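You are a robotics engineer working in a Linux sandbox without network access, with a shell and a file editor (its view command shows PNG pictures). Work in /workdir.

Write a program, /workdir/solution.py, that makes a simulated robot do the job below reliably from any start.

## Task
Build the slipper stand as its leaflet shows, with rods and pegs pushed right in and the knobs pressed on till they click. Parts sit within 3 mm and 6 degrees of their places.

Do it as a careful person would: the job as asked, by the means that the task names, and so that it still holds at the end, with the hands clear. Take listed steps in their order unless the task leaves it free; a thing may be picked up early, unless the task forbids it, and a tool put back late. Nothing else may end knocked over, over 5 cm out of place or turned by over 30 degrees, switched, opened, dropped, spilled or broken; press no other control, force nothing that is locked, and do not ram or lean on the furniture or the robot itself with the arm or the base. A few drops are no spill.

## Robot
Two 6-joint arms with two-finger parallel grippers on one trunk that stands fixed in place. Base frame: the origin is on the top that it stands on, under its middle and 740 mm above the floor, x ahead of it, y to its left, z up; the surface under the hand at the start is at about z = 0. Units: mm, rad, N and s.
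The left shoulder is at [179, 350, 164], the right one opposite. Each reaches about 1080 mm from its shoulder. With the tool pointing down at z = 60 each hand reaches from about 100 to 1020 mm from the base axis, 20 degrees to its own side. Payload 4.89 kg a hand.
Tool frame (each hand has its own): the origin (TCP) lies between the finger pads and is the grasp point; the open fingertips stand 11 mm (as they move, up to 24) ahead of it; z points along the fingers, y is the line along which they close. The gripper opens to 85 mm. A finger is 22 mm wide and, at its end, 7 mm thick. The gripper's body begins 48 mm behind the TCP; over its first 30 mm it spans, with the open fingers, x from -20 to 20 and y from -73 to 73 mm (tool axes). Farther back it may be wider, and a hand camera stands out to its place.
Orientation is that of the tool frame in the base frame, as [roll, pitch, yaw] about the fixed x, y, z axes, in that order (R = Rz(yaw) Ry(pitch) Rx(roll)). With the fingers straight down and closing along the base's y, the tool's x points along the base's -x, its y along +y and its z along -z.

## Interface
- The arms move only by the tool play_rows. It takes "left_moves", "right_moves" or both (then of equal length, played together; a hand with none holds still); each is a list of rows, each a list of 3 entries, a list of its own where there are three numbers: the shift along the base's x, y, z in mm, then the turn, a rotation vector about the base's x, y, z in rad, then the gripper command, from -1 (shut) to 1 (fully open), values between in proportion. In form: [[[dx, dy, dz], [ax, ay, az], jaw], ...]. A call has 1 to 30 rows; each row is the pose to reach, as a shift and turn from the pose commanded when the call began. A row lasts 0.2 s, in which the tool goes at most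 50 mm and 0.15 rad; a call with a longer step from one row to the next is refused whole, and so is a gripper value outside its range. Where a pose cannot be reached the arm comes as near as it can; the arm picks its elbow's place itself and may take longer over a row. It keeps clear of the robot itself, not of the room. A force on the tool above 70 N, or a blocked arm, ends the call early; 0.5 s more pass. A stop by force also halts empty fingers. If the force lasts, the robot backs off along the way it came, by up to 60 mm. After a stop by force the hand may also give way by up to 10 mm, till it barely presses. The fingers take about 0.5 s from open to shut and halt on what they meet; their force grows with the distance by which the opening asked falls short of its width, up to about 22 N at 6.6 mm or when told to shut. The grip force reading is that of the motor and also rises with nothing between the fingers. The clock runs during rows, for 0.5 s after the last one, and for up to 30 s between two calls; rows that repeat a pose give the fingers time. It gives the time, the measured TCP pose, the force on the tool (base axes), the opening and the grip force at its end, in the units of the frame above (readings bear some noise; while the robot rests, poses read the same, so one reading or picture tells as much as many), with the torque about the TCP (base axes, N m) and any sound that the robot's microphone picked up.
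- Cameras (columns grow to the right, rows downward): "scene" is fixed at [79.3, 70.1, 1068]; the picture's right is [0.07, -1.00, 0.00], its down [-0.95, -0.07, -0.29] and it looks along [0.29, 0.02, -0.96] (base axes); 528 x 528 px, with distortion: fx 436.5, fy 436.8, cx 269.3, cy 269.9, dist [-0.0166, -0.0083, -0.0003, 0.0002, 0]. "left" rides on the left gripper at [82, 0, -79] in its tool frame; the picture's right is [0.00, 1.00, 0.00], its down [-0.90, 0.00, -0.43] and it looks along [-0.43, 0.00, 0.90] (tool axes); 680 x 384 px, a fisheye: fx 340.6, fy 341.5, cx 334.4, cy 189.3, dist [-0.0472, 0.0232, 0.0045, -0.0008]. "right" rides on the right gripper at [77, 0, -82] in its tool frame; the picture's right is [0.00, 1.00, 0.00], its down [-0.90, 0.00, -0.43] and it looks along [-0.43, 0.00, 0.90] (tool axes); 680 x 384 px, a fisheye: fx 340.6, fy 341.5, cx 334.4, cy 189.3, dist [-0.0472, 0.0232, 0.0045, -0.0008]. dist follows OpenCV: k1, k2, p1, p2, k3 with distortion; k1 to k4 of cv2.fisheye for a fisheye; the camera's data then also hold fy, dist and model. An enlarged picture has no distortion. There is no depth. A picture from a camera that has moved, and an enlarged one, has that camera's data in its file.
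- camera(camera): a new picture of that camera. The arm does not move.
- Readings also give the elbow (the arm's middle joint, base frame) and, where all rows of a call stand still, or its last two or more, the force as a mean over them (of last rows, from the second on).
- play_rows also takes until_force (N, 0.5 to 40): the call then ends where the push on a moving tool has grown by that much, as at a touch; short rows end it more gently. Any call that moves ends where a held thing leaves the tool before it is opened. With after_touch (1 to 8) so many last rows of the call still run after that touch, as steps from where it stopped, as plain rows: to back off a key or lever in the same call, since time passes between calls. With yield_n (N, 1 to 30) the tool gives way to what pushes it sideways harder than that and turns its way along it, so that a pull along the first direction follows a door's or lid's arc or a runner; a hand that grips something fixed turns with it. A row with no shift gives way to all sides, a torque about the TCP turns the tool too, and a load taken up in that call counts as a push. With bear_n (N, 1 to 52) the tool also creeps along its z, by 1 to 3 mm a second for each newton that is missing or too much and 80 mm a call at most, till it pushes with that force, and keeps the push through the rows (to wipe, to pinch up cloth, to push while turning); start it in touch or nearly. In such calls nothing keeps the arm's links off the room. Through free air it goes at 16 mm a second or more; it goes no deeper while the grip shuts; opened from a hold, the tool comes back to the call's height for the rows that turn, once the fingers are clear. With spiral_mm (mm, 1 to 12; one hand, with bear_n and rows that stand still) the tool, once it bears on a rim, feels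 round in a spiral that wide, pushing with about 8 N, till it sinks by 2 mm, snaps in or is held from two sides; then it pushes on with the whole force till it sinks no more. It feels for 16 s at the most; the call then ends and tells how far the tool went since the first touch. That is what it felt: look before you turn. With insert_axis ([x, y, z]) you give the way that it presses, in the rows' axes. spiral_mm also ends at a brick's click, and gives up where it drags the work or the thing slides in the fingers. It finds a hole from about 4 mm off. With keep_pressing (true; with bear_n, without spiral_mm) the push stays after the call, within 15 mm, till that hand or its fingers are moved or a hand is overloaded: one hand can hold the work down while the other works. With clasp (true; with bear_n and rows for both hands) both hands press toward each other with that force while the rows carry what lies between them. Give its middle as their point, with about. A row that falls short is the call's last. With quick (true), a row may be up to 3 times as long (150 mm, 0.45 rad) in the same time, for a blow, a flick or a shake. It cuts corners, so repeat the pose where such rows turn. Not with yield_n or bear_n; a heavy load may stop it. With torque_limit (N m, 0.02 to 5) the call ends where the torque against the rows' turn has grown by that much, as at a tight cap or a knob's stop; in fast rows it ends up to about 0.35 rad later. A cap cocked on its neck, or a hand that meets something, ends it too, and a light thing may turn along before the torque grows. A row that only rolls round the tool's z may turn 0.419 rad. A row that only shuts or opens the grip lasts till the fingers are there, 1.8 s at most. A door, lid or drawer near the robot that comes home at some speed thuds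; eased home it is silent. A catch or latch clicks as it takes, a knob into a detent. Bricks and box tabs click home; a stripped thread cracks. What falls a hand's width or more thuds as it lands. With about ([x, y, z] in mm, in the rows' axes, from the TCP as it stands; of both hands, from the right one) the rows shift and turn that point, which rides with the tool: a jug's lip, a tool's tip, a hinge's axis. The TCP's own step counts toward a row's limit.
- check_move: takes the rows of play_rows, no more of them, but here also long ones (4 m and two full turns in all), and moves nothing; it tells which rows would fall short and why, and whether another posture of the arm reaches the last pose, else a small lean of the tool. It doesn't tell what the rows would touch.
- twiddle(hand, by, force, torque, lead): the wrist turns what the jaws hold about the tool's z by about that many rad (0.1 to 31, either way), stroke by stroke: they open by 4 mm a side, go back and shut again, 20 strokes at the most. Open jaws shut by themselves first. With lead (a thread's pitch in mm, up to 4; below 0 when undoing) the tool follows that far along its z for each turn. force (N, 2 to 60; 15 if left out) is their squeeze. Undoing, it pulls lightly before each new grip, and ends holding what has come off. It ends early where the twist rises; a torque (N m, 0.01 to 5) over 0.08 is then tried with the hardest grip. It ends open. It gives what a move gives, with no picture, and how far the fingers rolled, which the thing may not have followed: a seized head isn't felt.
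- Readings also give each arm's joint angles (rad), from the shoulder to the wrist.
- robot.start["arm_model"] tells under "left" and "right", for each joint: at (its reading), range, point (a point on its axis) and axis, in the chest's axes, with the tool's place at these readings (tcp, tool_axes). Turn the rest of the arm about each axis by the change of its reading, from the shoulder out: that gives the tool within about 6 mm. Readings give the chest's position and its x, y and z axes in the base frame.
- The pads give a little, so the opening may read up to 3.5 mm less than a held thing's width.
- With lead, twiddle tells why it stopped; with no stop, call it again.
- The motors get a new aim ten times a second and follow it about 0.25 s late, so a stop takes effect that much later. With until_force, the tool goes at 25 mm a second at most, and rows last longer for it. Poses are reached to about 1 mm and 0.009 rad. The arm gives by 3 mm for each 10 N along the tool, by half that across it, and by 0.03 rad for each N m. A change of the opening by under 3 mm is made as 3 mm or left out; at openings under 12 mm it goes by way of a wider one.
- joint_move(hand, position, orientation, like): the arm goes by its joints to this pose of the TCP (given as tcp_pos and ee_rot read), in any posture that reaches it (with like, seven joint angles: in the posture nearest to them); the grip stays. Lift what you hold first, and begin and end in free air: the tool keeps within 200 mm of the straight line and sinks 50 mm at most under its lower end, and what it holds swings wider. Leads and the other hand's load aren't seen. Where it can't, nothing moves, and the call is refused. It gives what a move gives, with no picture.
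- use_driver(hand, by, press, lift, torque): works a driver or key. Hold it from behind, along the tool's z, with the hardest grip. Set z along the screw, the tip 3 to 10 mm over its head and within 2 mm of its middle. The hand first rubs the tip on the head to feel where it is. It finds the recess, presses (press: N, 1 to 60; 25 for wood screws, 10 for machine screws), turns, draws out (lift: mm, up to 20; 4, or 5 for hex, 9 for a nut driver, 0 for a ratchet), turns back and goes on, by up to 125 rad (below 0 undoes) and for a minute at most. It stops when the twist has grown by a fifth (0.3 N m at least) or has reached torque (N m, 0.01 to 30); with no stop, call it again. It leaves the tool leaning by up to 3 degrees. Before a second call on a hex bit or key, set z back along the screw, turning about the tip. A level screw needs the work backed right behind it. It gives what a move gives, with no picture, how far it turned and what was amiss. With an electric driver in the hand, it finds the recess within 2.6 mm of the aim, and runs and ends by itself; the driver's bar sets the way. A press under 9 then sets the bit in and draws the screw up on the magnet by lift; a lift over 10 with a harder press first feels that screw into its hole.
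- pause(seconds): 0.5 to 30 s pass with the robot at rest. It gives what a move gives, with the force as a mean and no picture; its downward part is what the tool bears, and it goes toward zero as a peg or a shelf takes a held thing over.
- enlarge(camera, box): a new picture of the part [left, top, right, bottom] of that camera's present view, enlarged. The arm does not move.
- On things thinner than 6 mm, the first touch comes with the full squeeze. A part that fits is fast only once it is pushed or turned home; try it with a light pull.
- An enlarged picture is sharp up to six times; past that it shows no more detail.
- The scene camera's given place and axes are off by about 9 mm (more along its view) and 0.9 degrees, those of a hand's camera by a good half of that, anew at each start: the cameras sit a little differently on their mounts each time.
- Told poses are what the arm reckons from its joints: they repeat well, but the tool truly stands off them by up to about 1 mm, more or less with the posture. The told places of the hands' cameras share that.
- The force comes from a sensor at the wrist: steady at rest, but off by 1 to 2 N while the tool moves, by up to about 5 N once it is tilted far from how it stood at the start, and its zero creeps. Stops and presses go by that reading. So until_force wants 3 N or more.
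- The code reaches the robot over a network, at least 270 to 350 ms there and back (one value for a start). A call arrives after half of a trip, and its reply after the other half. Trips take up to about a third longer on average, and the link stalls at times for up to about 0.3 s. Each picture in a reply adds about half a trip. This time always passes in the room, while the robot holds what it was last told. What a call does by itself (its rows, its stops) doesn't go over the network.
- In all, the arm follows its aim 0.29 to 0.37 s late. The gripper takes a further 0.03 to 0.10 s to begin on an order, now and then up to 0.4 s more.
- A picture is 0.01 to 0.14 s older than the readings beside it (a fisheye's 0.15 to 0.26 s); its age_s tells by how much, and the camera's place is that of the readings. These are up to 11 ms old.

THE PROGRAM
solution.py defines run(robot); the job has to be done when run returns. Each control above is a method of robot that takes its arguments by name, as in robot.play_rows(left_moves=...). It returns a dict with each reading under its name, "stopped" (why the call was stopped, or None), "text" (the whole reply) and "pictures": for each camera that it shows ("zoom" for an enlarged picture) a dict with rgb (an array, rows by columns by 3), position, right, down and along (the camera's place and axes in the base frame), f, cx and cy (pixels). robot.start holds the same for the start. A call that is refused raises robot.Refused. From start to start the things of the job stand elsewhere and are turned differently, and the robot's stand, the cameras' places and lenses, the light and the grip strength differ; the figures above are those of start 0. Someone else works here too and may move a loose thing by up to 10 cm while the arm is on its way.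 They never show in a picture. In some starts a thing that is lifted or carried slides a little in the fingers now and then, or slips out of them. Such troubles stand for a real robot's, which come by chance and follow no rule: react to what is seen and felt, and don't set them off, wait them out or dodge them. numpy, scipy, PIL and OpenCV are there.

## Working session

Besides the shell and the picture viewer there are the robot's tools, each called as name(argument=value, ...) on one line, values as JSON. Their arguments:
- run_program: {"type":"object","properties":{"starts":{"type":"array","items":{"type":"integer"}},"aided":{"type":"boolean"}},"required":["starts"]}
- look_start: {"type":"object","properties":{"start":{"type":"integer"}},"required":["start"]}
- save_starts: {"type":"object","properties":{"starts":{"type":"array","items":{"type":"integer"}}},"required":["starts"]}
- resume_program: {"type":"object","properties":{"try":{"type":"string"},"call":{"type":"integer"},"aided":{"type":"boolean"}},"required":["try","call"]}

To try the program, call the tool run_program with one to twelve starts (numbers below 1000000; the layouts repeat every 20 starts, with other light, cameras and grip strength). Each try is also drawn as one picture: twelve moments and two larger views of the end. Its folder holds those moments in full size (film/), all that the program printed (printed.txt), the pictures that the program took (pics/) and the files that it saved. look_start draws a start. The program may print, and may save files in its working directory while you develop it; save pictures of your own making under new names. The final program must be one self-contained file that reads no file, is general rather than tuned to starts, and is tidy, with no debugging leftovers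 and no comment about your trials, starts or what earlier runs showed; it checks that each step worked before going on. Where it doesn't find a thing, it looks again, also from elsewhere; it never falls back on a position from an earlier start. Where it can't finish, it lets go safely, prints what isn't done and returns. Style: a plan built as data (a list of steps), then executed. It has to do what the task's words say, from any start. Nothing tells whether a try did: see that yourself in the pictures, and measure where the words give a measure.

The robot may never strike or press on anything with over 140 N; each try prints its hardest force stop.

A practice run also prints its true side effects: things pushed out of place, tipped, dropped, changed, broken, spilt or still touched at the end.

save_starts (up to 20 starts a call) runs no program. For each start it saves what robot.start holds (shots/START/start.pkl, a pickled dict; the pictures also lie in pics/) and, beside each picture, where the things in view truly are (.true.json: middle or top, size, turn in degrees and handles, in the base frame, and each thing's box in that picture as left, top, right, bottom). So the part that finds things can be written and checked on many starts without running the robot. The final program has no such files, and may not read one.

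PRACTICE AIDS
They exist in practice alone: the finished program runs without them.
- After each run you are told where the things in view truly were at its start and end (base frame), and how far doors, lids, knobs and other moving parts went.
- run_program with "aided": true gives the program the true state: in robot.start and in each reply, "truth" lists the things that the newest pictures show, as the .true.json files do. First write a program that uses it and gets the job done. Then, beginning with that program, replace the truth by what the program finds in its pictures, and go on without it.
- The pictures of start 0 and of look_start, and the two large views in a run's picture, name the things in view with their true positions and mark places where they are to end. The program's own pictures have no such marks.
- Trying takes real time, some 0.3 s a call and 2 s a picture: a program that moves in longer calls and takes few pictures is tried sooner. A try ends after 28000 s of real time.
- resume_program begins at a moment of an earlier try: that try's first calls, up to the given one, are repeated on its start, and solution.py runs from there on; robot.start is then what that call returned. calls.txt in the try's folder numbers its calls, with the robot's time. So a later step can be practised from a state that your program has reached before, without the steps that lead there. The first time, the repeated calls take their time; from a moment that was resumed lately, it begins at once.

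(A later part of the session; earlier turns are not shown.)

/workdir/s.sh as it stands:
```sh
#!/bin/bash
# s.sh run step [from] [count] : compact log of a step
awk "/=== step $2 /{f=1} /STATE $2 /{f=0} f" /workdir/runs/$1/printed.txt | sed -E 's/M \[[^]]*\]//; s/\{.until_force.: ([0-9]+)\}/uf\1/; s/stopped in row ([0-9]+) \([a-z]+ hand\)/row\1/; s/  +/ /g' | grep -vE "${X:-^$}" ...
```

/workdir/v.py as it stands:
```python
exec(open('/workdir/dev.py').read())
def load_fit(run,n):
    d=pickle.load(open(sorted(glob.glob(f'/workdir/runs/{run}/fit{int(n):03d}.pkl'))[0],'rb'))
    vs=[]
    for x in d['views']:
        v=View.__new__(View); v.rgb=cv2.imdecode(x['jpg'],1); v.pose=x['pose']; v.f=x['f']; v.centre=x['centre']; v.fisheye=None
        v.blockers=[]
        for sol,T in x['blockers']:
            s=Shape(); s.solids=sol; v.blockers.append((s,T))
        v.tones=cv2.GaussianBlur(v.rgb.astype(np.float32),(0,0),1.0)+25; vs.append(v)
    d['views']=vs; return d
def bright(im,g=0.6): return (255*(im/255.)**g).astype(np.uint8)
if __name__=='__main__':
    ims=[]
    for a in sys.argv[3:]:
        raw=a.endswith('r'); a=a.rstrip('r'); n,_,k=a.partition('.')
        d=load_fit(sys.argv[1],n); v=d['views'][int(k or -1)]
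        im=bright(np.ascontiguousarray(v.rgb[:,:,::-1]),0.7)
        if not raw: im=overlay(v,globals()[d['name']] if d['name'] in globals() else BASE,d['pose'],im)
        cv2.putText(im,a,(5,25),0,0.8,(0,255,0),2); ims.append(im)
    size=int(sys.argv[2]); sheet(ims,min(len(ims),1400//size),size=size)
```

run_program(starts=[49,48,45,20,21,22,35,36,37,38,39,54])

```text
start 49: the program ran to its end; ended at 944 s after 593 calls; force stops 0; side effects: none; picture: runs/037_start49/film.png
truly, at the start (base frame, mm): slipper stand base middle [225.0, 122.0, 12.0], turned -42.0 degrees; heel plate middle [342.0, 364.0, 20.0], turned -91.0 degrees; cross rail middle [314.0, -206.0, 20.0], turned -91.0 degrees; slipper sign middle [384.0, -147.0, 22.0], turned -91.0 degrees; side board middle [339.0, 536.0, 86.0], turned -91.0 degrees; brass rod middle [203.0, -207.0, 22.0], turned -1.0 degrees; locking peg middle [217.0, 345.0, 22.0], turned 180.0 degrees; side board middle [338.0, 476.0, 86.0], turned -91.0 degrees; brass rod middle [248.0, -207.0, 22.0], turned -1.0 degrees; locking peg middle [383.0, -287.0, 22.0], turned -172.0 degrees; rod knob middle [220.0, 508.0, 22.0], turned 0.0 degrees; rod knob middle [219.0, 438.0, 22.0], turned 0.0 degrees; slipper stand leaflet middle [521.0, 107.0, 133.0], turned -91.0 degrees; board tray middle [303.0, 424.0, 11.0], turned -91.0 degrees; rod tray middle [296.0, -206.0, 10.0], turned -91.0 degrees
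truly, at the end (base frame, mm): slipper stand base middle [315.0, 111.0, 12.0], turned -91.0 degrees; heel plate middle [315.0, 111.0, 33.0], turned -91.0 degrees; cross rail middle [316.0, 112.0, 141.0], turned -92.0 degrees; slipper sign middle [316.0, 113.0, 155.0], turned -92.0 degrees; side board middle [318.0, 192.0, 88.0], turned -91.0 degrees; brass rod middle [370.0, 108.0, 115.0], turned 178.0 degrees; locking peg middle [319.0, 202.0, 152.0], turned -3.0 degrees; side board middle [313.0, 31.0, 88.0], turned -91.0 degrees; brass rod middle [262.0, 111.0, 115.0], turned 178.0 degrees; locking peg middle [313.0, 22.0, 152.0], turned 179.0 degrees; rod knob middle [265.0, 213.0, 115.0], turned 178.0 degrees; rod knob middle [373.0, 210.0, 115.0], turned 178.0 degrees; board tray middle [303.0, 424.0, 11.0], turned -91.0 degrees; rod tray middle [296.0, -206.0, 10.0], turned -91.0 degrees; slipper stand leaflet middle [521.0, 107.0, 133.0], turned -91.0 degrees
                                                                                                                                                                                                                                                                                                                                                                                                                                                                                                                                                                                                                                                                                                                                                                                                                                                                                                                                                                                                                                                                                                                                                                                                                                                                                                                                                                                                                                                                     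                                                                                                                                                                                                                                                                                                                                                                                                                                                                                                                                                                                                                                                                                                                                                                                                                                                                                                                                                                                                                                                                                                                           
[]

start 48: the program ran to its end; ended at 1007 s after 556 calls; force stops 0; side effects: none; picture: runs/037_start48/film.png
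truly, at the start (base frame, mm): slipper stand base middle [263.0, 92.0, 12.0], turned 21.0 degrees; heel plate middle [453.0, 352.0, 20.0], turned -95.0 degrees; cross rail middle [378.0, -214.0, 20.0], turned -95.0 degrees; slipper sign middle [453.0, -161.0, 22.0], turned -95.0 degrees; side board middle [464.0, 523.0, 86.0], turned -95.0 degrees; brass rod middle [268.0, -206.0, 22.0], turned -5.0 degrees; locking peg middle [327.0, 343.0, 22.0], turned 175.0 degrees; side board middle [459.0, 463.0, 86.0], turned -95.0 degrees; brass rod middle [313.0, -210.0, 22.0], turned -5.0 degrees; locking peg middle [440.0, -300.0, 22.0], turned -177.0 degrees; rod knob middle [343.0, 505.0, 22.0], turned -5.0 degrees; rod knob middle [336.0, 435.0, 22.0], turned -5.0 degrees; slipper stand leaflet middle [611.0, 81.0, 133.0], turned -95.0 degrees; board tray middle [419.0, 415.0, 11.0], turned -95.0 degrees; rod tray middle [360.0, -212.0, 10.0], turned -95.0 degrees
truly, at the end (base frame, mm): slipper stand base middle [404.0, 103.0, 12.0], turned -96.0 degrees; heel plate middle [403.0, 103.0, 33.0], turned -96.0 degrees; cross rail middle [404.0, 103.0, 141.0], turned -96.0 degrees; slipper sign middle [404.0, 104.0, 155.0], turned -96.0 degrees; side board middle [413.0, 183.0, 88.0], turned -96.0 degrees; brass rod middle [458.0, 94.0, 115.0], turned -6.0 degrees; locking peg middle [414.0, 193.0, 152.0], turned 174.0 degrees; side board middle [396.0, 22.0, 88.0], turned -96.0 degrees; brass rod middle [351.0, 105.0, 115.0], turned -6.0 degrees; locking peg middle [394.0, 14.0, 152.0], turned 174.0 degrees; rod knob middle [361.0, 208.0, 115.0], turned -6.0 degrees; rod knob middle [469.0, 196.0, 115.0], turned -6.0 degrees; board tray middle [420.0, 415.0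, 11.0], turned -95.0 degrees; rod tray middle [360.0, -212.0, 10.0], turned -95.0 degrees
                                                                                                                                                                                                                                                                                                                                                                                                                                                                                                                                                                                                                                                                                                                                                                                                                                                                                                                                                                                                                                                                                                                                                                                                                                                                                                                                                                                                                                                                                                                                                                                                                                                                                                                                                                                                                                                                                                                                                                                                                                                                                                                                                                                                                                                                                                                                                                                                     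                                                                                                                                                                                           
[]

start 45: the program ran to its end; ended at 927 s after 574 calls; force stops 0; side effects: none; picture: runs/037_start45/film.png
truly, at the start (base frame, mm): slipper stand base middle [220.0, 78.0, 12.0], turned -74.0 degrees; heel plate middle [381.0, 322.0, 20.0], turned -93.0 degrees; cross rail middle [340.0, -333.0, 19.0], turned -92.0 degrees; slipper sign middle [398.0, -190.0, 22.0], turned -93.0 degrees; side board middle [387.0, 494.0, 86.0], turned -94.0 degrees; brass rod middle [214.0, -241.0, 22.0], turned -3.0 degrees; locking peg middle [255.0, 310.0, 22.0], turned 177.0 degrees; side board middle [383.0, 435.0, 86.0], turned -93.0 degrees; brass rod middle [259.0, -243.0, 22.0], turned -3.0 degrees; locking peg middle [390.0, -329.0, 22.0], turned -175.0 degrees; rod knob middle [266.0, 472.0, 22.0], turned -3.0 degrees; rod knob middle [262.0, 403.0, 22.0], turned -3.0 degrees; slipper stand leaflet middle [547.0, 57.0, 133.0], turned -93.0 degrees; rod tray middle [307.0, -244.0, 10.0], turned -93.0 degrees; board tray middle [345.0, 385.0, 11.0], turned -94.0 degrees
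truly, at the end (base frame, mm): slipper stand base middle [339.0, 71.0, 12.0], turned -94.0 degrees; heel plate middle [339.0, 71.0, 33.0], turned -94.0 degrees; cross rail middle [338.0, 71.0, 141.0], turned -94.0 degrees; slipper sign middle [338.0, 71.0, 155.0], turned -94.0 degrees; side board middle [345.0, 152.0, 88.0], turned -94.0 degrees; brass rod middle [392.0, 64.0, 115.0], turned 176.0 degrees; locking peg middle [345.0, 160.0, 152.0], turned -5.0 degrees; side board middle [333.0, -10.0, 88.0], turned -94.0 degrees; brass rod middle [285.0, 73.0, 115.0], turned 176.0 degrees; locking peg middle [332.0, -19.0, 152.0], turned -4.0 degrees; rod knob middle [293.0, 175.0, 115.0], turned 176.0 degrees; rod knob middle [400.0, 167.0, 115.0], turned 175.0 degrees; board tray middle [345.0, 385.0, 11.0], turned -93.0 degrees; rod tray middle [306.0, -244.0, 10.0], turned -93.0 degrees; slipper stand leaflet middle [547.0, 57.0, 133.0], turned -93.0 degrees
                                                                                                                                                                                                                                                                                                                                                                                                                                                                                                                                                                                                                                                                                                                                                                                                                                                                                                                                                                                                                                                                                                                                                                                                                                                                                                                                                                                                                                                                           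                                                                                                                                                                                                                                                                                                                                                                                                                                                                                                                                                                                                                                                                                                                                                                                                                                                                                                                                                                                                                                                                                                                     
[]

start 20: the program ran to its end; ended at 1230 s after 659 calls; force stops 0; side effects: none; picture: runs/037_start20/film.png
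truly, at the start (base frame, mm): slipper stand base middle [355.0, 124.0, 12.0], turned -25.0 degrees; heel plate middle [436.0, 367.0, 20.0], turned -93.0 degrees; cross rail middle [388.0, -201.0, 20.0], turned -93.0 degrees; slipper sign middle [460.0, -145.0, 22.0], turned -93.0 degrees; side board middle [439.0, 539.0, 86.0], turned -93.0 degrees; brass rod middle [277.0, -199.0, 22.0], turned -3.0 degrees; locking peg middle [310.0, 353.0, 22.0], turned 178.0 degrees; side board middle [436.0, 479.0, 86.0], turned -93.0 degrees; brass rod middle [322.0, -201.0, 22.0], turned -3.0 degrees; locking peg middle [454.0, -285.0, 22.0], turned -174.0 degrees; rod knob middle [319.0, 515.0, 22.0], turned -2.0 degrees; rod knob middle [316.0, 445.0, 22.0], turned -2.0 degrees; slipper stand leaflet middle [606.0, 104.0, 133.0], turned -93.0 degrees; board tray middle [399.0, 429.0, 11.0], turned -93.0 degrees; rod tray middle [369.0, -201.0, 10.0], turned -93.0 degrees
truly, at the end (base frame, mm): slipper stand base middle [402.0, 114.0, 12.0], turned -95.0 degrees; heel plate middle [402.0, 113.0, 33.0], turned -95.0 degrees; cross rail middle [403.0, 114.0, 141.0], turned -95.0 degrees; slipper sign middle [403.0, 114.0, 155.0], turned -95.0 degrees; side board middle [409.0, 194.0, 88.0], turned -95.0 degrees; brass rod middle [456.0, 107.0, 115.0], turned -5.0 degrees; locking peg middle [411.0, 204.0, 152.0], turned 175.0 degrees; side board middle [395.0, 33.0, 88.0], turned -95.0 degrees; brass rod middle [349.0, 116.0, 115.0], turned -5.0 degrees; locking peg middle [395.0, 24.0, 152.0], turned -167.0 degrees; rod knob middle [357.0, 218.0, 115.0], turned -5.0 degrees; rod knob middle [465.0, 209.0, 115.0], turned -5.0 degrees; board tray middle [399.0,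 429.0, 11.0], turned -93.0 degrees; rod tray middle [369.0, -201.0, 10.0], turned -93.0 degrees
                                                                                                                                                                                                                                                                                                                                                                                                                                                                                                                                                                                                                                                                                                                                                                                                                                                                                                                                                                                                                                                                                                                                                                                                                                                                                                                                                                                                                                                                                                                                                                                                                                                                                                                                                                                                                                                                                                                                                                                                                                                                                                                                                                                                                                                                                                                                                                                               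                                                                                                                 
['0:base is not where it was', '13:sign does not go in', '13:sign does not go in']

start 21: the program ran to its end; ended at 992 s after 591 calls; force stops 0; side effects: none; picture: runs/037_start21/film.png
truly, at the start (base frame, mm): slipper stand base middle [236.0, 58.0, 12.0], turned -25.0 degrees; heel plate middle [409.0, 282.0, 20.0], turned -87.0 degrees; cross rail middle [424.0, -205.0, 19.0], turned -72.0 degrees; slipper sign middle [487.0, -224.0, 22.0], turned -87.0 degrees; side board middle [394.0, 454.0, 86.0], turned -87.0 degrees; brass rod middle [310.0, -297.0, 22.0], turned 3.0 degrees; locking peg middle [285.0, 255.0, 22.0], turned -176.0 degrees; side board middle [397.0, 394.0, 86.0], turned -87.0 degrees; brass rod middle [355.0, -294.0, 22.0], turned 3.0 degrees; locking peg middle [495.0, -364.0, 22.0], turned -169.0 degrees; rod knob middle [277.0, 417.0, 22.0], turned 4.0 degrees; rod knob middle [281.0, 347.0, 22.0], turned 4.0 degrees; slipper stand leaflet middle [605.0, 38.0, 133.0], turned -87.0 degrees; board tray middle [365.0, 340.0, 11.0], turned -87.0 degrees; blue plug middle [571.0, -698.0, 8.0], turned -90.0 degrees; rod tray middle [402.0, -289.0, 10.0], turned -87.0 degrees
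truly, at the end (base frame, mm): slipper stand base middle [396.0, 25.0, 12.0], turned -87.0 degrees; heel plate middle [396.0, 26.0, 33.0], turned -86.0 degrees; cross rail middle [397.0, 25.0, 141.0], turned -87.0 degrees; slipper sign middle [396.0, 24.0, 155.0], turned -87.0 degrees; side board middle [391.0, 106.0, 88.0], turned -87.0 degrees; brass rod middle [343.0, 20.0, 115.0], turned 3.0 degrees; locking peg middle [390.0, 115.0, 152.0], turned -176.0 degrees; side board middle [401.0, -55.0, 88.0], turned -87.0 degrees; brass rod middle [450.0, 26.0, 115.0], turned 3.0 degrees; locking peg middle [401.0, -65.0, 152.0], turned -177.0 degrees; rod knob middle [336.0, 122.0, 115.0], turned -177.0 degrees; rod knob middle [444.0, 128.0, 115.0], turned -177.0 degrees; board tray middle [365.0, 340.0, 11.0], turned -87.0 degrees; rod tray middle [402.0, -289.0, 10.0], turned -87.0 degrees; slipper stand leaflet middle [605.0, 38.0, 133.0], turned -87.0 degrees
                                                                                                                                                                                                                                                                                                                                                                                                                                                                                                                                                                                                                                                                                                                                                                                                                                                                                                                                                                                                                                                                                                                                                                                                                                                                                                                                                                                                                                                                         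                                                                                                                                                                                                                                                                                                                                                                                                                                                                                                                                                                                                                                                                                                                                                                                                                                                                                                                                                                                                                                                                                           
['0:base is not where it was']

start 22: the program ran to its end; ended at 1006 s after 569 calls; force stops 0; side effects: none; picture: runs/037_start22/film.png
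truly, at the start (base frame, mm): slipper stand base middle [200.0, 41.0, 12.0], turned 100.0 degrees; heel plate middle [459.0, 282.0, 20.0], turned -97.0 degrees; cross rail middle [371.0, -282.0, 20.0], turned -97.0 degrees; slipper sign middle [448.0, -230.0, 22.0], turned -97.0 degrees; side board middle [473.0, 453.0, 86.0], turned -97.0 degrees; brass rod middle [261.0, -272.0, 22.0], turned -7.0 degrees; locking peg middle [332.0, 276.0, 22.0], turned 174.0 degrees; side board middle [466.0, 393.0, 86.0], turned -97.0 degrees; brass rod middle [306.0, -277.0, 22.0], turned -7.0 degrees; locking peg middle [432.0, -370.0, 22.0], turned -178.0 degrees; rod knob middle [352.0, 438.0, 22.0], turned -6.0 degrees; rod knob middle [344.0, 368.0, 22.0], turned -6.0 degrees; slipper stand leaflet middle [610.0, 8.0, 133.0], turned -97.0 degrees; rod tray middle [353.0, -280.0, 10.0], turned -97.0 degrees; board tray middle [426.0, 346.0, 11.0], turned -97.0 degrees
truly, at the end (base frame, mm): slipper stand base middle [385.0, 37.0, 12.0], turned -86.0 degrees; heel plate middle [386.0, 36.0, 33.0], turned -86.0 degrees; cross rail middle [385.0, 37.0, 141.0], turned -87.0 degrees; slipper sign middle [385.0, 36.0, 155.0], turned -87.0 degrees; side board middle [380.0, 118.0, 88.0], turned -86.0 degrees; brass rod middle [439.0, 38.0, 115.0], turned -176.0 degrees; locking peg middle [378.0, 126.0, 152.0], turned -176.0 degrees; side board middle [390.0, -44.0, 88.0], turned -86.0 degrees; brass rod middle [332.0, 31.0, 115.0], turned 4.0 degrees; locking peg middle [390.0, -53.0, 152.0], turned -176.0 degrees; rod knob middle [325.0, 134.0, 115.0], turned 4.0 degrees; rod knob middle [432.0, 141.0, 115.0], turned 4.0 degrees; board tray middle [426.0, 346.0,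 11.0], turned -97.0 degrees; rod tray middle [354.0, -280.0, 10.0], turned -96.0 degrees
                                                                                                                                                                                                                                                                                                                                                                                                                                                                                                                                                                                                                                                                                                                                                                                                                                                                                                                                                                                                                                                                                                                                                                                                                                                                                                                                                                                                                                                                                                                                                                                                                                                                                                                                                                                                                                                                                                                                                                                                                                                                                                                                                                                                                                                                                                                                                                                                      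                                                                                                                                                                                          
[]

start 35: the program ran to its end; ended at 962 s after 558 calls; force stops 0; side effects: none; picture: runs/037_start35/film.png
truly, at the start (base frame, mm): slipper stand base middle [257.0, 113.0, 12.0], turned -99.0 degrees; heel plate middle [392.0, 375.0, 20.0], turned -92.0 degrees; cross rail middle [353.0, -195.0, 20.0], turned -92.0 degrees; slipper sign middle [425.0, -137.0, 22.0], turned -92.0 degrees; side board middle [392.0, 547.0, 86.0], turned -92.0 degrees; brass rod middle [243.0, -194.0, 22.0], turned -2.0 degrees; locking peg middle [266.0, 358.0, 22.0], turned 179.0 degrees; side board middle [390.0, 487.0, 86.0], turned -92.0 degrees; brass rod middle [288.0, -195.0, 22.0], turned -2.0 degrees; locking peg middle [421.0, -277.0, 22.0], turned -173.0 degrees; rod knob middle [272.0, 521.0, 22.0], turned -1.0 degrees; rod knob middle [270.0, 451.0, 22.0], turned -1.0 degrees; board tray middle [353.0, 436.0, 11.0], turned -92.0 degrees; rod tray middle [335.0, -194.0, 10.0], turned -92.0 degrees; slipper stand leaflet middle [566.0, 114.0, 133.0], turned -92.0 degrees
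truly, at the end (base frame, mm): slipper stand base middle [351.0, 122.0, 12.0], turned -92.0 degrees; heel plate middle [351.0, 121.0, 33.0], turned -92.0 degrees; cross rail middle [351.0, 121.0, 141.0], turned -92.0 degrees; slipper sign middle [350.0, 122.0, 155.0], turned -92.0 degrees; side board middle [353.0, 202.0, 88.0], turned -92.0 degrees; brass rod middle [405.0, 117.0, 115.0], turned -2.0 degrees; locking peg middle [354.0, 211.0, 152.0], turned -2.0 degrees; side board middle [348.0, 41.0, 88.0], turned -92.0 degrees; brass rod middle [296.0, 120.0, 115.0], turned -2.0 degrees; locking peg middle [348.0, 31.0, 152.0], turned -2.0 degrees; rod knob middle [300.0, 223.0, 115.0], turned 178.0 degrees; rod knob middle [409.0, 220.0, 115.0], turned 178.0 degrees; board tray middle [354.0, 436.0, 11.0], turned -92.0 degrees; rod tray middle [335.0, -194.0, 10.0], turned -92.0 degrees; slipper stand leaflet middle [566.0, 114.0, 133.0], turned -92.0 degrees
                                                                                                                                                                                                                                                                                                                                                                                                                                                                                                                                                                                                                                                                                                                                                                                                                                                                                                                                                                                                                                                                                                                                                                                                                                                                                                                                                                                                                                                                        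                                                                                                                                                                                                                                                                                                                                                                                                                                                                                                                                                                                                                                                                                                                                                                                                                                                                                                                                                                                                                                                                                                                        
[]

start 36: the program ran to its end; ended at 1005 s after 594 calls; force stops 0; side effects: none; picture: runs/037_start36/film.png
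truly, at the start (base frame, mm): slipper stand base middle [221.0, 122.0, 12.0], turned 84.0 degrees; heel plate middle [361.0, 371.0, 20.0], turned -88.0 degrees; cross rail middle [363.0, -199.0, 20.0], turned -88.0 degrees; slipper sign middle [431.0, -136.0, 22.0], turned -88.0 degrees; side board middle [349.0, 543.0, 86.0], turned -88.0 degrees; brass rod middle [253.0, -206.0, 22.0], turned 2.0 degrees; locking peg middle [237.0, 346.0, 22.0], turned -177.0 degrees; side board middle [352.0, 483.0, 86.0], turned -88.0 degrees; brass rod middle [298.0, -204.0, 22.0], turned 2.0 degrees; locking peg middle [436.0, -276.0, 22.0], turned -169.0 degrees; rod knob middle [231.0, 509.0, 22.0], turned 3.0 degrees; rod knob middle [234.0, 439.0, 22.0], turned 3.0 degrees; rod tray middle [345.0, -200.0, 10.0], turned -88.0 degrees; slipper stand leaflet middle [554.0, 124.0, 133.0], turned -88.0 degrees; board tray middle [319.0, 430.0, 11.0], turned -88.0 degrees
truly, at the end (base frame, mm): slipper stand base middle [341.0, 112.0, 12.0], turned -89.0 degrees; heel plate middle [341.0, 112.0, 33.0], turned -89.0 degrees; cross rail middle [341.0, 111.0, 141.0], turned -89.0 degrees; slipper sign middle [341.0, 112.0, 155.0], turned -89.0 degrees; side board middle [341.0, 193.0, 88.0], turned -89.0 degrees; brass rod middle [396.0, 110.0, 115.0], turned 1.0 degrees; locking peg middle [340.0, 201.0, 152.0], turned 1.0 degrees; side board middle [342.0, 31.0, 88.0], turned -89.0 degrees; brass rod middle [287.0, 109.0, 115.0], turned 1.0 degrees; locking peg middle [343.0, 21.0, 152.0], turned 1.0 degrees; rod knob middle [286.0, 212.0, 115.0], turned -179.0 degrees; rod knob middle [394.0, 213.0, 115.0], turned -179.0 degrees; board tray middle [319.0, 430.0,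 11.0], turned -88.0 degrees; rod tray middle [345.0, -200.0, 10.0], turned -88.0 degrees; slipper stand leaflet middle [554.0, 124.0, 133.0], turned -88.0 degrees
                                                                                                                                                                                                                                                                                                                                                                                                                                                                                                                                                                                                                                                                                                                                                                                                                                                                                                                                                                                                                                                                                                                                                                                                                                                                                                                                                                                                                                                                                                                                                                                                                                                                                                                                                                                                                                                                                                                                                                                                                                                                                                                                                                                                                                                                                                                            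                                                                                                                                                                                                                                                                    
[]

start 37: the program ran to its end; ended at 952 s after 569 calls; force stops 0; side effects: none; picture: runs/037_start37/film.png
truly, at the start (base frame, mm): slipper stand base middle [272.0, -2.0, 12.0], turned 12.0 degrees; heel plate middle [409.0, 257.0, 20.0], turned -86.0 degrees; cross rail middle [427.0, -313.0, 20.0], turned -86.0 degrees; slipper sign middle [493.0, -248.0, 22.0], turned -86.0 degrees; side board middle [391.0, 428.0, 86.0], turned -86.0 degrees; brass rod middle [317.0, -323.0, 22.0], turned 4.0 degrees; locking peg middle [285.0, 228.0, 22.0], turned -175.0 degrees; side board middle [396.0, 369.0, 86.0], turned -86.0 degrees; brass rod middle [362.0, -320.0, 22.0], turned 4.0 degrees; locking peg middle [503.0, -388.0, 22.0], turned -168.0 degrees; rod knob middle [275.0, 391.0, 22.0], turned 4.0 degrees; rod knob middle [280.0, 321.0, 22.0], turned 4.0 degrees; slipper stand leaflet middle [608.0, 16.0, 133.0], turned -86.0 degrees; rod tray middle [409.0, -314.0, 10.0], turned -86.0 degrees
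truly, at the end (base frame, mm): slipper stand base middle [404.0, -4.0, 12.0], turned -87.0 degrees; heel plate middle [404.0, -4.0, 33.0], turned -87.0 degrees; cross rail middle [404.0, -4.0, 141.0], turned -86.0 degrees; slipper sign middle [404.0, -3.0, 155.0], turned -87.0 degrees; side board middle [399.0, 77.0, 88.0], turned -87.0 degrees; brass rod middle [351.0, -9.0, 115.0], turned 3.0 degrees; locking peg middle [399.0, 86.0, 152.0], turned 3.0 degrees; side board middle [409.0, -84.0, 88.0], turned -86.0 degrees; brass rod middle [458.0, -3.0, 115.0], turned 3.0 degrees; locking peg middle [409.0, -94.0, 152.0], turned -176.0 degrees; rod knob middle [345.0, 94.0, 115.0], turned -177.0 degrees; rod knob middle [452.0, 100.0, 115.0], turned -177.0 degrees; board tray middle [365.0, 314.0, 11.0], turned -86.0 degrees; rod tray middle [409.0, -314.0, 10.0], turned -86.0 degrees
                                                                                                                                                                                                                                                                                                                                                                                                                                                                                                                                                                                                                                                                                                                                                                                                                                                                                                                                                                                                                                                                                                                                                                                                                                                                                                                                                                                                                                                                                                                                                        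                                                                                                                                                                                                                                                                                                                                                                                                                                                                                                                                                                                                                                                                                                                                                                                                                                                                                                                                                                                                                                        
[]

start 38: the program ran to its end; ended at 962 s after 546 calls; force stops 0; side effects: none; picture: runs/037_start38/film.png
truly, at the start (base frame, mm): slipper stand base middle [305.0, 118.0, 12.0], turned -118.0 degrees; heel plate middle [438.0, 373.0, 20.0], turned -89.0 degrees; cross rail middle [432.0, -155.0, 20.0], turned -85.0 degrees; slipper sign middle [496.0, -136.0, 22.0], turned -89.0 degrees; side board middle [429.0, 545.0, 86.0], turned -89.0 degrees; brass rod middle [317.0, -202.0, 22.0], turned 1.0 degrees; locking peg middle [313.0, 351.0, 22.0], turned -178.0 degrees; side board middle [430.0, 485.0, 86.0], turned -89.0 degrees; brass rod middle [362.0, -201.0, 22.0], turned 1.0 degrees; locking peg middle [499.0, -276.0, 22.0], turned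 -171.0 degrees; rod knob middle [311.0, 513.0, 22.0], turned 1.0 degrees; rod knob middle [312.0, 443.0, 22.0], turned 2.0 degrees; rod tray middle [409.0, -198.0, 10.0], turned -89.0 degrees; board tray middle [396.0, 432.0, 11.0], turned -89.0 degrees; slipper stand leaflet middle [625.0, 122.0, 133.0], turned -89.0 degrees
truly, at the end (base frame, mm): slipper stand base middle [409.0, 122.0, 12.0], turned -88.0 degrees; heel plate middle [408.0, 122.0, 33.0], turned -88.0 degrees; cross rail middle [410.0, 122.0, 141.0], turned -88.0 degrees; slipper sign middle [410.0, 122.0, 155.0], turned -88.0 degrees; side board middle [406.0, 203.0, 88.0], turned -87.0 degrees; brass rod middle [356.0, 117.0, 115.0], turned 2.0 degrees; locking peg middle [407.0, 212.0, 152.0], turned -178.0 degrees; side board middle [413.0, 41.0, 88.0], turned -87.0 degrees; brass rod middle [464.0, 122.0, 115.0], turned 2.0 degrees; locking peg middle [413.0, 32.0, 152.0], turned -177.0 degrees; rod knob middle [352.0, 220.0, 115.0], turned 2.0 degrees; rod knob middle [459.0, 225.0, 115.0], turned 2.0 degrees; board tray middle [396.0, 432.0, 11.0], turned -89.0 degrees; rod tray middle [409.0, -198.0, 10.0], turned -89.0 degrees
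                                                                                                                                                                                                                                                                                                                                                                                                                                                                                                                                                                                                                                                                                                                                                                                                                                                                                                                                                                                                                                                                                                                                                                                                                                                                                                                                                                                                                                                                                                                                                                                                                                                                                                                                                                                                                                                                                                                                                                                                                                                                                                                                                                                                                                                                                                                                                                                                                                                                                                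                                                                                                
[]

start 39: the program ran to its end; ended at 1000 s after 577 calls; force stops 0; side effects: none; picture: runs/037_start39/film.png
truly, at the start (base frame, mm): slipper stand base middle [278.0, 151.0, 12.0], turned 149.0 degrees; heel plate middle [370.0, 377.0, 20.0], turned -91.0 degrees; cross rail middle [334.0, -192.0, 20.0], turned -91.0 degrees; slipper sign middle [405.0, -134.0, 22.0], turned -91.0 degrees; side board middle [369.0, 549.0, 86.0], turned -91.0 degrees; brass rod middle [223.0, -192.0, 22.0], turned -1.0 degrees; locking peg middle [244.0, 360.0, 22.0], turned 179.0 degrees; side board middle [367.0, 489.0, 86.0], turned -91.0 degrees; brass rod middle [268.0, -193.0, 22.0], turned -1.0 degrees; locking peg middle [402.0, -274.0, 22.0], turned -173.0 degrees; rod knob middle [249.0, 523.0, 22.0], turned -1.0 degrees; rod knob middle [247.0, 453.0, 22.0], turned -1.0 degrees; slipper stand leaflet middle [545.0, 118.0, 133.0], turned -91.0 degrees; board tray middle [331.0, 438.0, 11.0], turned -91.0 degrees; rod tray middle [316.0, -192.0, 10.0], turned -91.0 degrees
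truly, at the end (base frame, mm): slipper stand base middle [343.0, 120.0, 12.0], turned -90.0 degrees; heel plate middle [343.0, 121.0, 33.0], turned -90.0 degrees; cross rail middle [343.0, 119.0, 141.0], turned -89.0 degrees; slipper sign middle [343.0, 120.0, 155.0], turned -89.0 degrees; side board middle [342.0, 200.0, 88.0], turned -90.0 degrees; brass rod middle [396.0, 116.0, 115.0], turned 180.0 degrees; locking peg middle [342.0, 209.0, 152.0], turned 0.0 degrees; side board middle [343.0, 39.0, 88.0], turned -90.0 degrees; brass rod middle [289.0, 116.0, 115.0], turned 0.0 degrees; locking peg middle [344.0, 29.0, 152.0], turned 0.0 degrees; rod knob middle [289.0, 219.0, 115.0], turned -180.0 degrees; rod knob middle [397.0, 219.0, 115.0], turned 180.0 degrees; board tray middle [331.0, 439.0, 11.0], turned -91.0 degrees; rod tray middle [316.0, -192.0, 10.0], turned -91.0 degrees; slipper stand leaflet middle [545.0, 118.0, 133.0], turned -91.0 degrees
                                                                                                                                                                                                                                                                                                                                                                                                                                                                                                                                                                                                                                                                                                                                                                                                                                                                                                                                                                                                                                                                                                                                                                                                                                                                                                                                                                                                                                                                         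                                                                                                                                                                                                                                                                                                                                                                                                                                                                                                                                                                                                                                                                                                                                                                                                                                                                                                                                                                                                                                                                                                                       
[]

start 54: the program ran to its end; ended at 1048 s after 682 calls; force stops 0; side effects: none; picture: runs/037_start54/film.png
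truly, at the start (base frame, mm): slipper stand base middle [186.0, -14.0, 12.0], turned -102.0 degrees; heel plate middle [313.0, 254.0, 20.0], turned -90.0 degrees; cross rail middle [319.0, -295.0, 19.0], turned 90.0 degrees; slipper sign middle [361.0, -256.0, 22.0], turned -90.0 degrees; side board middle [307.0, 427.0, 86.0], turned -90.0 degrees; brass rod middle [180.0, -318.0, 22.0], turned 0.0 degrees; locking peg middle [188.0, 234.0, 22.0], turned -179.0 degrees; side board middle [307.0, 366.0, 86.0], turned -90.0 degrees; brass rod middle [225.0, -318.0, 22.0], turned 0.0 degrees; locking peg middle [361.0, -396.0, 22.0], turned -172.0 degrees; rod knob middle [188.0, 397.0, 22.0], turned 0.0 degrees; rod knob middle [188.0, 327.0, 22.0], turned 0.0 degrees; slipper stand leaflet middle [495.0, 0.0, 133.0], turned -90.0 degrees; rod tray middle [273.0, -316.0, 10.0], turned -90.0 degrees
truly, at the end (base frame, mm): slipper stand base middle [286.0, 0.0, 12.0], turned -90.0 degrees; heel plate middle [286.0, 0.0, 33.0], turned -89.0 degrees; cross rail middle [286.0, -1.0, 141.0], turned 90.0 degrees; slipper sign middle [286.0, -2.0, 155.0], turned -90.0 degrees; side board middle [285.0, 80.0, 88.0], turned -90.0 degrees; brass rod middle [340.0, -3.0, 115.0], turned 1.0 degrees; locking peg middle [284.0, 89.0, 152.0], turned 0.0 degrees; side board middle [287.0, -81.0, 88.0], turned -90.0 degrees; brass rod middle [232.0, -4.0, 115.0], turned -179.0 degrees; locking peg middle [287.0, -91.0, 152.0], turned -180.0 degrees; rod knob middle [231.0, 99.0, 115.0], turned -179.0 degrees; rod knob middle [339.0, 100.0, 115.0], turned -179.0 degrees; board tray middle [272.0, 315.0, 11.0], turned -90.0 degrees; rod tray middle [276.0, -315.0, 10.0],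 turned -90.0 degrees; slipper stand leaflet middle [496.0, 0.0, 133.0], turned -89.0 degrees
                                                                                                                                                                                                                                                                                                                                                                                                                                                                                                                                                                                                                                                                                                                                                                                                                                                                                                                                                                                                                                                                                                                                                                                                                                                                                                                                                                                                                                                                                                                                                                                                                                                                                                                                                                                                                                                                                                                                                                                                                                                                                                                                                                                                                                                                                                                                                                                                  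                                                                                                                                                       
['9:fingers do not get round cross rail']
```

```bash
cd /workdir; X='~' W=150 ./s.sh 037_start20 13 8 200 | grep -vE "^ #[0-9]+ r n[0-9]+ (uf5 )?\[[^]]*\] F \[[^]]*\] w [0-9.]+ $" | head -90
```

```text
 fit246 SIGN (460.6 -145.7 8.3|y-92.8 p0.1 r0.0) 0.94
 fit247 SIGN (460.2 -145.5 8.3|y-92.7 p0.1 r-0.1) 0.91
width 4.0 force [-0.2 0.6 1.1]
width 4.0 force [-0.3 0.2 -0.3] [-0.01 -0.05 -0.02] load (0.4 -0.0 41.0|y-0.0 p0.0 r180.0)
 fit249 SIGN (401.7 112.8 176.5|y-95.0 p-1.0 r0.0) 0.66
load (0.9 0.6 40.8|y0.5 p-0.6 r-180.0) 0.65
 fit251 RAIL (401.8 113.1 134.0|y-94.9 p0.0 r-0.0) 0.83
 fit253 SIGN (402.9 113.3 158.2|y-94.8 p1.1 r-0.1) 0.70
load (2.1 0.5 39.9|y0.5 p-1.3 r180.0) 0.7
 fit255 RAIL (402.0 113.0 134.0|y-94.8 p0.0 r-0.0) 0.87
lined (0.3 -0.2 150.1|y-0.1 p1.0 r-0.0) [ 0.31 -0.18 150.12]
 #564 r n3 uf5 [402.6, 115.1, 187.0] F [-0.8, 0.1, 1.6] w 4.0 row3: TOUCH
part (0.3 -0.1 147.1|y-0.1 p1.0 r-0.0) 8.1
 #565 r n5 {'bear_n': 10, 'spiral_mm': 3, 'insert_axis': [0.0, 0.0, -1.0]} [404.5, 115.0, 186.5] F [-5.0, 0.0, 8.3] w 4.0 the right tool went since th
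spiral (0.4 1.6 146.6|y0.5 p0.8 r-0.4) 7.6
 #566 r n3 uf15 [406.2, 114.4, 195.7] F [-0.2, 0.6, -0.3] w 4.0 
settle False [ 1.7 -0.6 -4.17]
 fit257 SIGN (406.0 112.9 154.7|y-94.8 p0.9 r-0.3) 0.63
load (1.8 0.7 40.8|y0.7 p-1.3 r179.8) 0.63
 fit259 RAIL (402.8 113.8 133.9|y-95.1 p0.0 r0.0) 0.92
 fit261 SIGN (403.7 113.9 158.6|y-94.9 p0.7 r-0.1) 0.60
load (1.6 0.7 41.3|y0.7 p-1.5 r179.7) 0.61
lined (0.8 -0.5 149.3|y0.1 p0.0 r-0.1) [ 0.82 -0.54 149.3 ]
 #573 r n3 uf5 [403.2, 115.6, 187.0] F [0.3, 0.0, 1.2] w 4.0 row3: TOUCH
part (0.8 -0.3 145.8|y0.0 p0.1 r-0.1) 6.8
 #574 r n5 {'bear_n': 10, 'spiral_mm': 3, 'insert_axis': [0.0, 0.0, -1.0]} [403.4, 113.4, 185.8] F [-3.5, 2.8, 7.0] w 4.0 the right tool went since th
spiral (2.8 -0.0 144.6|y0.7 p0.3 r-0.2) 5.6
 #575 r n3 uf15 [404.3, 112.1, 197.9] F [-0.6, 0.6, 0.5] w 4.0 
settle False [ 0.9 -1.3 -3.31]
 fit264 SIGN (404.2 110.3 160.4|y-94.7 p2.0 r-0.3) 0.65
load (1.3 0.8 41.0|y0.6 p-2.2 r179.6) 0.65
 fit267 SIGN (404.3 114.1 159.2|y-95.3 p0.8 r0.1) 0.55
load (1.1 0.8 41.1|y0.5 p-2.3 r179.6) 0.63
lined (0.6 -0.4 149.7|y-0.1 p0.2 r0.1) [ 0.56 -0.37 149.72]
 #582 r n3 uf5 [402.7, 116.4, 186.2] F [-0.1, 0.5, 1.6] w 4.0 row3: TOUCH
part (-0.1 -1.0 145.1|y-0.1 p0.2 r0.1) 6.1
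 #583 r n5 {'bear_n': 10, 'spiral_mm': 3, 'insert_axis': [0.0, 0.0, -1.0]} [403.3, 113.8, 185.3] F [-1.6, 2.6, 9.4] w 4.0 the right tool went since th
spiral (2.3 -0.3 144.2|y0.9 p0.4 r-0.1) 5.2
 #584 r n3 uf15 [402.8, 113.1, 197.7] F [0.0, 0.7, -0.4] w 4.0 
settle False [-0.5 -0.7 -3.39]
sign: the sign does not go in
TROUBLE the sign does not go in
 #588 r n4 uf15 [402.6, 112.7, 219.5] F [-0.4, 0.8, -0.2] w 4.0 
=== step 13 sign
 fit270 SIGN (403.0 113.1 175.7|y-95.1 p-1.1 r0.2) 0.64
load (1.4 0.7 43.1|y0.5 p-1.3 r179.6) 0.64
 fit273 SIGN (403.1 113.3 157.1|y-94.7 p0.2 r-0.1) 0.56
load (1.4 0.8 43.0|y0.4 p-1.5 r179.7) 0.59
 fit275 RAIL (402.5 112.7 134.0|y-95.0 p0.0 r-0.0) 0.82
lined (-0.4 -0.0 150.8|y-0.0 p0.3 r-0.1) [ -0.38 -0.04 150.82]
 #596 r n3 uf5 [403.2, 115.6, 193.2] F [-0.3, 0.3, 0.6] w 4.0 row3: TOUCH
part (-0.9 -0.1 150.2|y-0.0 p0.6 r-0.0) 11.2
 #597 r n5 {'bear_n': 10, 'spiral_mm': 3, 'insert_axis': [0.0, 0.0, -1.0]} [403.4, 114.7, 189.4] F [0.1, 1.4, 6.4] w 4.0 the right tool went since the
spiral (0.1 0.5 146.4|y-0.1 p0.4 r0.4) 7.4
 #598 r n3 uf15 [402.6, 113.8, 199.6] F [-0.7, 0.8, -0.4] w 4.0 
settle False [-0.8 -0.9 -3.39]
 fit277 SIGN (402.3 110.7 158.7|y-95.8 p1.1 r-0.0) 0.63
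load (1.1 1.0 43.1|y0.1 p-1.5 r179.7) 0.58
 fit279 RAIL (402.6 113.8 134.0|y-95.3 p0.0 r0.0) 0.75
 fit281 SIGN (403.6 113.9 158.1|y-94.4 p2.2 r0.0) 0.75
load (1.3 1.5 42.2|y-0.6 p-3.6 r179.8) 0.75
 fit283 RAIL (402.6 113.8 134.0|y-95.3 p0.0 r0.0) 0.77
 fit285 SIGN (403.3 111.3 159.0|y-95.3 p3.4 r-0.1) 0.55
load (1.3 1.5 42.2|y-0.8 p-3.7 r179.8) 0.77
lined (0.2 -0.3 150.7|y0.4 p0.1 r-0.2) [ 0.23 -0.33 150.65]
 #607 r n3 uf5 [403.9, 117.7, 191.5] F [-1.4, -0.1, 1.1] w 4.0 row3: TOUCH
part (0.1 -0.3 149.5|y0.3 p-0.1 r-0.1) 10.5
 #608 r n5 {'bear_n': 10, 'spiral_mm': 3, 'insert_axis': [0.0, 0.0, -1.0]} [403.0, 119.3, 189.4] F [-1.9, -0.3, 9.3] w 4.0 the right tool went since t
spiral (-1.6 -1.0 147.3|y0.0 p0.2 r0.3) 8.3
 #609 r n3 uf15 [403.1, 119.4, 198.0] F [0.1, 0.4, 0.0] w 4.0 
settle False [ 0.1 0.1 -4.07]
 fit288 SIGN (402.5 114.1 158.7|y-94.2 p3.9 r0.1) 0.73
load (1.7 1.4 42.4|y-0.9 p-3.7 r179.8) 0.73
 fit290 RAIL (403.0 114.0 134.0|y-95.1 p0.0 r-0.0) 0.76
 fit292 SIGN (403.8 112.9 159.5|y-95.0 p4.1 r0.1) 0.75
load (1.6 1.4 42.4|y-0.9 p-3.7 r179.8) 0.75
lined (0.2 -0.6 150.5|y0.1 p0.1 r0.1) [ 0.17 -0.58 150.47]
 #616 r n3 uf5 [403.6, 117.6, 189.4] F [-1.1, 0.2, 1.3] w 4.0 row3: TOUCH
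part (0.3 -0.7 147.2|y0.1 p0.1 r0.2) 8.2
 #617 r n5 {'bear_n': 10, 'spiral_mm': 3, 'insert_axis': [0.0, 0.0, -1.0]} [404.8, 117.2, 188.6] F [-5.0, 2.1, 6.9] w 4.0 the right tool went since th
spiral (0.5 0.2 146.4|y0.5 p0.2 r-0.3) 7.4
 #618 r n3 uf15 [406.9, 115.9, 198.9] F [-0.5, 1.3, -0.1] w 4.0 
settle False [ 2.1 -1.3 -3.33]
sign: the sign does not go in
TROUBLE the sign does not go in
 #622 r n4 uf15 [406.8, 116.0, 220.3] F [0.2, 0.7, -0.5] w 4.0 
 #624 r n10 uf4 [461.2, -145.7, 57.8] F [0.1, 1.2, 1.3] w 4.0 row9: TOUCH
=== step 13 sign
settle False [ 0.56 0.07 -0.1 ]
found sign [(0.83, '(459.6 -145.9 6.0|y88.6 p0.0 r0.0)'), (0.67, '(501.6 -58.9 6.0|y88.6 p0.0 r0.0)'), (0.66, '(543.6 -100.9 6.0|y3.1 p0.0 r0.0)'), (0
```

```bash
cd /workdir; python v.py 037_start20 430 249 253 253r 255 281 281r; for r in runs/03[67]_*; do echo -n "$r: "; awk '/=== step 13 /{f=1} /STATE 13 /{f=0} f' $r/printed.txt | grep -E "^load|^part" | sed -E 's/^load //; s/^part.*\) /P/' | tr '\n' ' ' | cut -c1-200; echo; done
```

```text
runs/036_start23: (-0.7 -0.3 41.3|y-0.1 p0.2 r180.0) 0.89 (-0.8 -0.3 41.6|y-0.1 p0.0 r-180.0) 0.91 P-0.2 

runs/036_start24: (0.6 0.8 40.0|y0.1 p-0.7 r-179.9) 0.89 (0.6 0.8 40.2|y0.0 p-0.6 r-179.9) 0.89 P0.8 

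runs/036_start25: (-0.7 0.2 40.4|y0.0 p-0.2 r-180.0) 1.0 (-0.8 0.2 40.7|y0.0 p-0.3 r-180.0) 1.0 P0.0 

runs/036_start26: (-0.1 0.7 41.2|y0.1 p-0.5 r-179.9) 0.9 (-0.2 0.7 41.5|y0.1 p-0.5 r-179.9) 0.9 P-0.1 

runs/036_start27: (0.0 0.5 40.7|y0.3 p0.0 r-179.9) 0.94 (0.0 0.6 40.7|y0.1 p0.1 r-179.8) 0.94 P-0.2 

runs/036_start28: (-0.0 0.1 40.7|y-0.1 p-0.4 r-180.0) 0.98 (0.0 0.1 40.6|y-0.1 p-0.4 r-180.0) 1.0 P0.3 

runs/036_start29: 
runs/036_start30: (-0.5 -0.2 40.0|y-0.1 p-0.3 r-179.9) 1.0 (-0.5 -0.3 39.9|y-0.1 p-0.3 r-179.8) 0.96 P0.3 

runs/036_start31: (0.2 -0.6 40.7|y-0.2 p-0.3 r-180.0) 0.74 (0.2 -0.5 40.6|y-0.2 p-0.4 r-180.0) 0.76 P6.1 

runs/036_start32: (0.2 1.1 42.1|y-0.5 p0.0 r-179.9) 0.93 (0.0 1.2 42.4|y-0.6 p-0.1 r-179.9) 0.93 P-0.5 

runs/036_start33: (-0.1 0.7 41.1|y0.3 p-0.1 r-179.8) 0.96 (-0.1 0.7 41.1|y0.2 p-0.1 r-179.8) 0.91 P-0.1 

runs/036_start34: (-0.2 -0.4 40.3|y-0.1 p0.3 r-180.0) 0.82 (-0.2 -0.4 39.6|y-0.1 p0.1 r180.0) 0.88 P-0.6 

runs/037_start20: (0.9 0.6 40.8|y0.5 p-0.6 r-180.0) 0.65 (2.1 0.5 39.9|y0.5 p-1.3 r180.0) 0.7 P8.1 (1.8 0.7 40.8|y0.7 p-1.3 r179.8) 0.63 (1.6 0.7 41.3|y0.7 p-1.5 r179.7) 0.61 P6.8 (1.3 0.8 41.0|y0.6 p-2.2 r179.6) 0.65 

runs/037_start21: (-0.5 -0.3 40.8|y0.1 p0.4 r180.0) 0.88 (-0.6 -0.4 40.8|y0.1 p0.3 r-180.0) 0.92 P0.8 

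runs/037_start22: (0.3 -0.7 41.0|y-0.1 p-0.2 r179.8) 0.95 (0.2 -0.7 41.1|y-0.0 p-0.3 r179.8) 0.98 P-0.1 

runs/037_start35: (0.1 0.2 41.5|y-0.2 p-0.0 r-179.9) 0.98 (0.2 0.2 41.5|y-0.2 p-0.0 r-179.8) 0.94 P0.3 

runs/037_start36: (0.3 0.2 40.8|y0.1 p-0.2 r-179.9) 1.0 (0.2 0.2 40.9|y0.0 p-0.3 r-179.8) 0.96 P-0.4 

runs/037_start37: (0.2 0.1 41.2|y-0.1 p-0.1 r-179.9) 0.94 (0.1 0.1 41.8|y-0.2 p0.2 r-179.8) 1.0 P0.7 

runs/037_start38: (0.8 0.3 41.0|y-0.2 p-0.0 r-179.9) 0.9 (0.9 0.4 41.0|y-0.3 p0.0 r-179.9) 0.73 P0.1 

runs/037_start39: (-0.2 -0.2 41.2|y-0.0 p-0.3 r180.0) 0.94 (-0.3 -0.2 41.5|y-0.0 p-0.3 r-180.0) 1.0 P-0.2 

runs/037_start45: (0.1 0.0 40.6|y0.2 p-0.2 r-180.0) 1.0 (0.2 -0.0 40.5|y0.3 p-0.1 r-180.0) 1.0 P-0.4 

runs/037_start48: (0.6 -0.1 42.0|y-0.2 p-0.0 r-179.9) 1.0 (0.4 -0.1 42.2|y-0.1 p-0.2 r-179.9) 1.0 P-0.1 

runs/037_start49: (0.6 0.8 41.6|y-0.4 p-0.1 r-179.9) 0.94 (0.5 0.9 41.6|y-0.6 p-0.2 r-179.8) 0.95 P0.5 

runs/037_start54: (-0.7 0.2 39.6|y0.1 p-0.2 r-179.9) 0.98 (-0.5 0.2 39.3|y0.1 p-0.1 r-179.9) 0.98 P-0.1 
```

View /tmp/m.png

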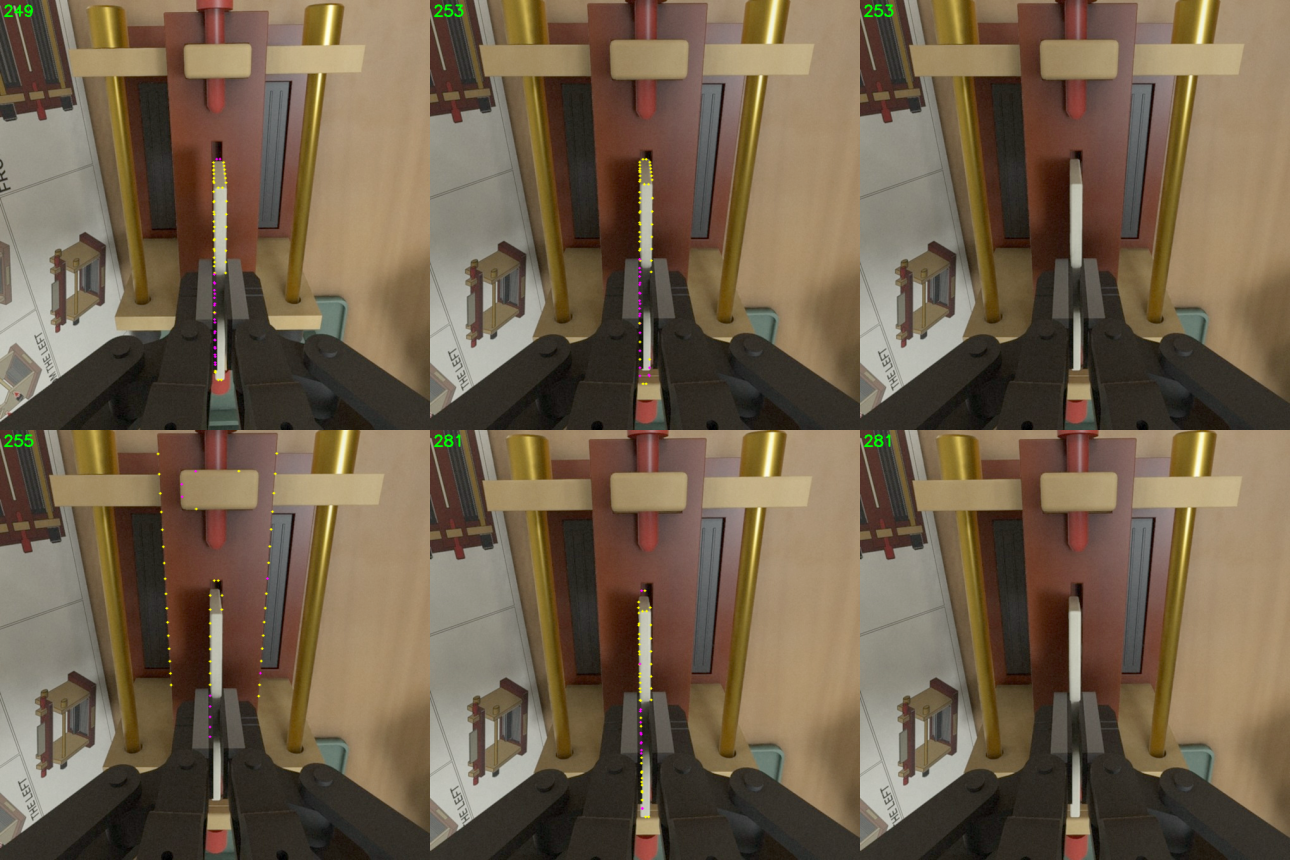

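```bash
cd /workdir; ls pics | head -30; ls start0/pics
```

```text
000_left.json
000_left.png
000_right.json
000_right.png
000_scene.json
000_scene.png
```

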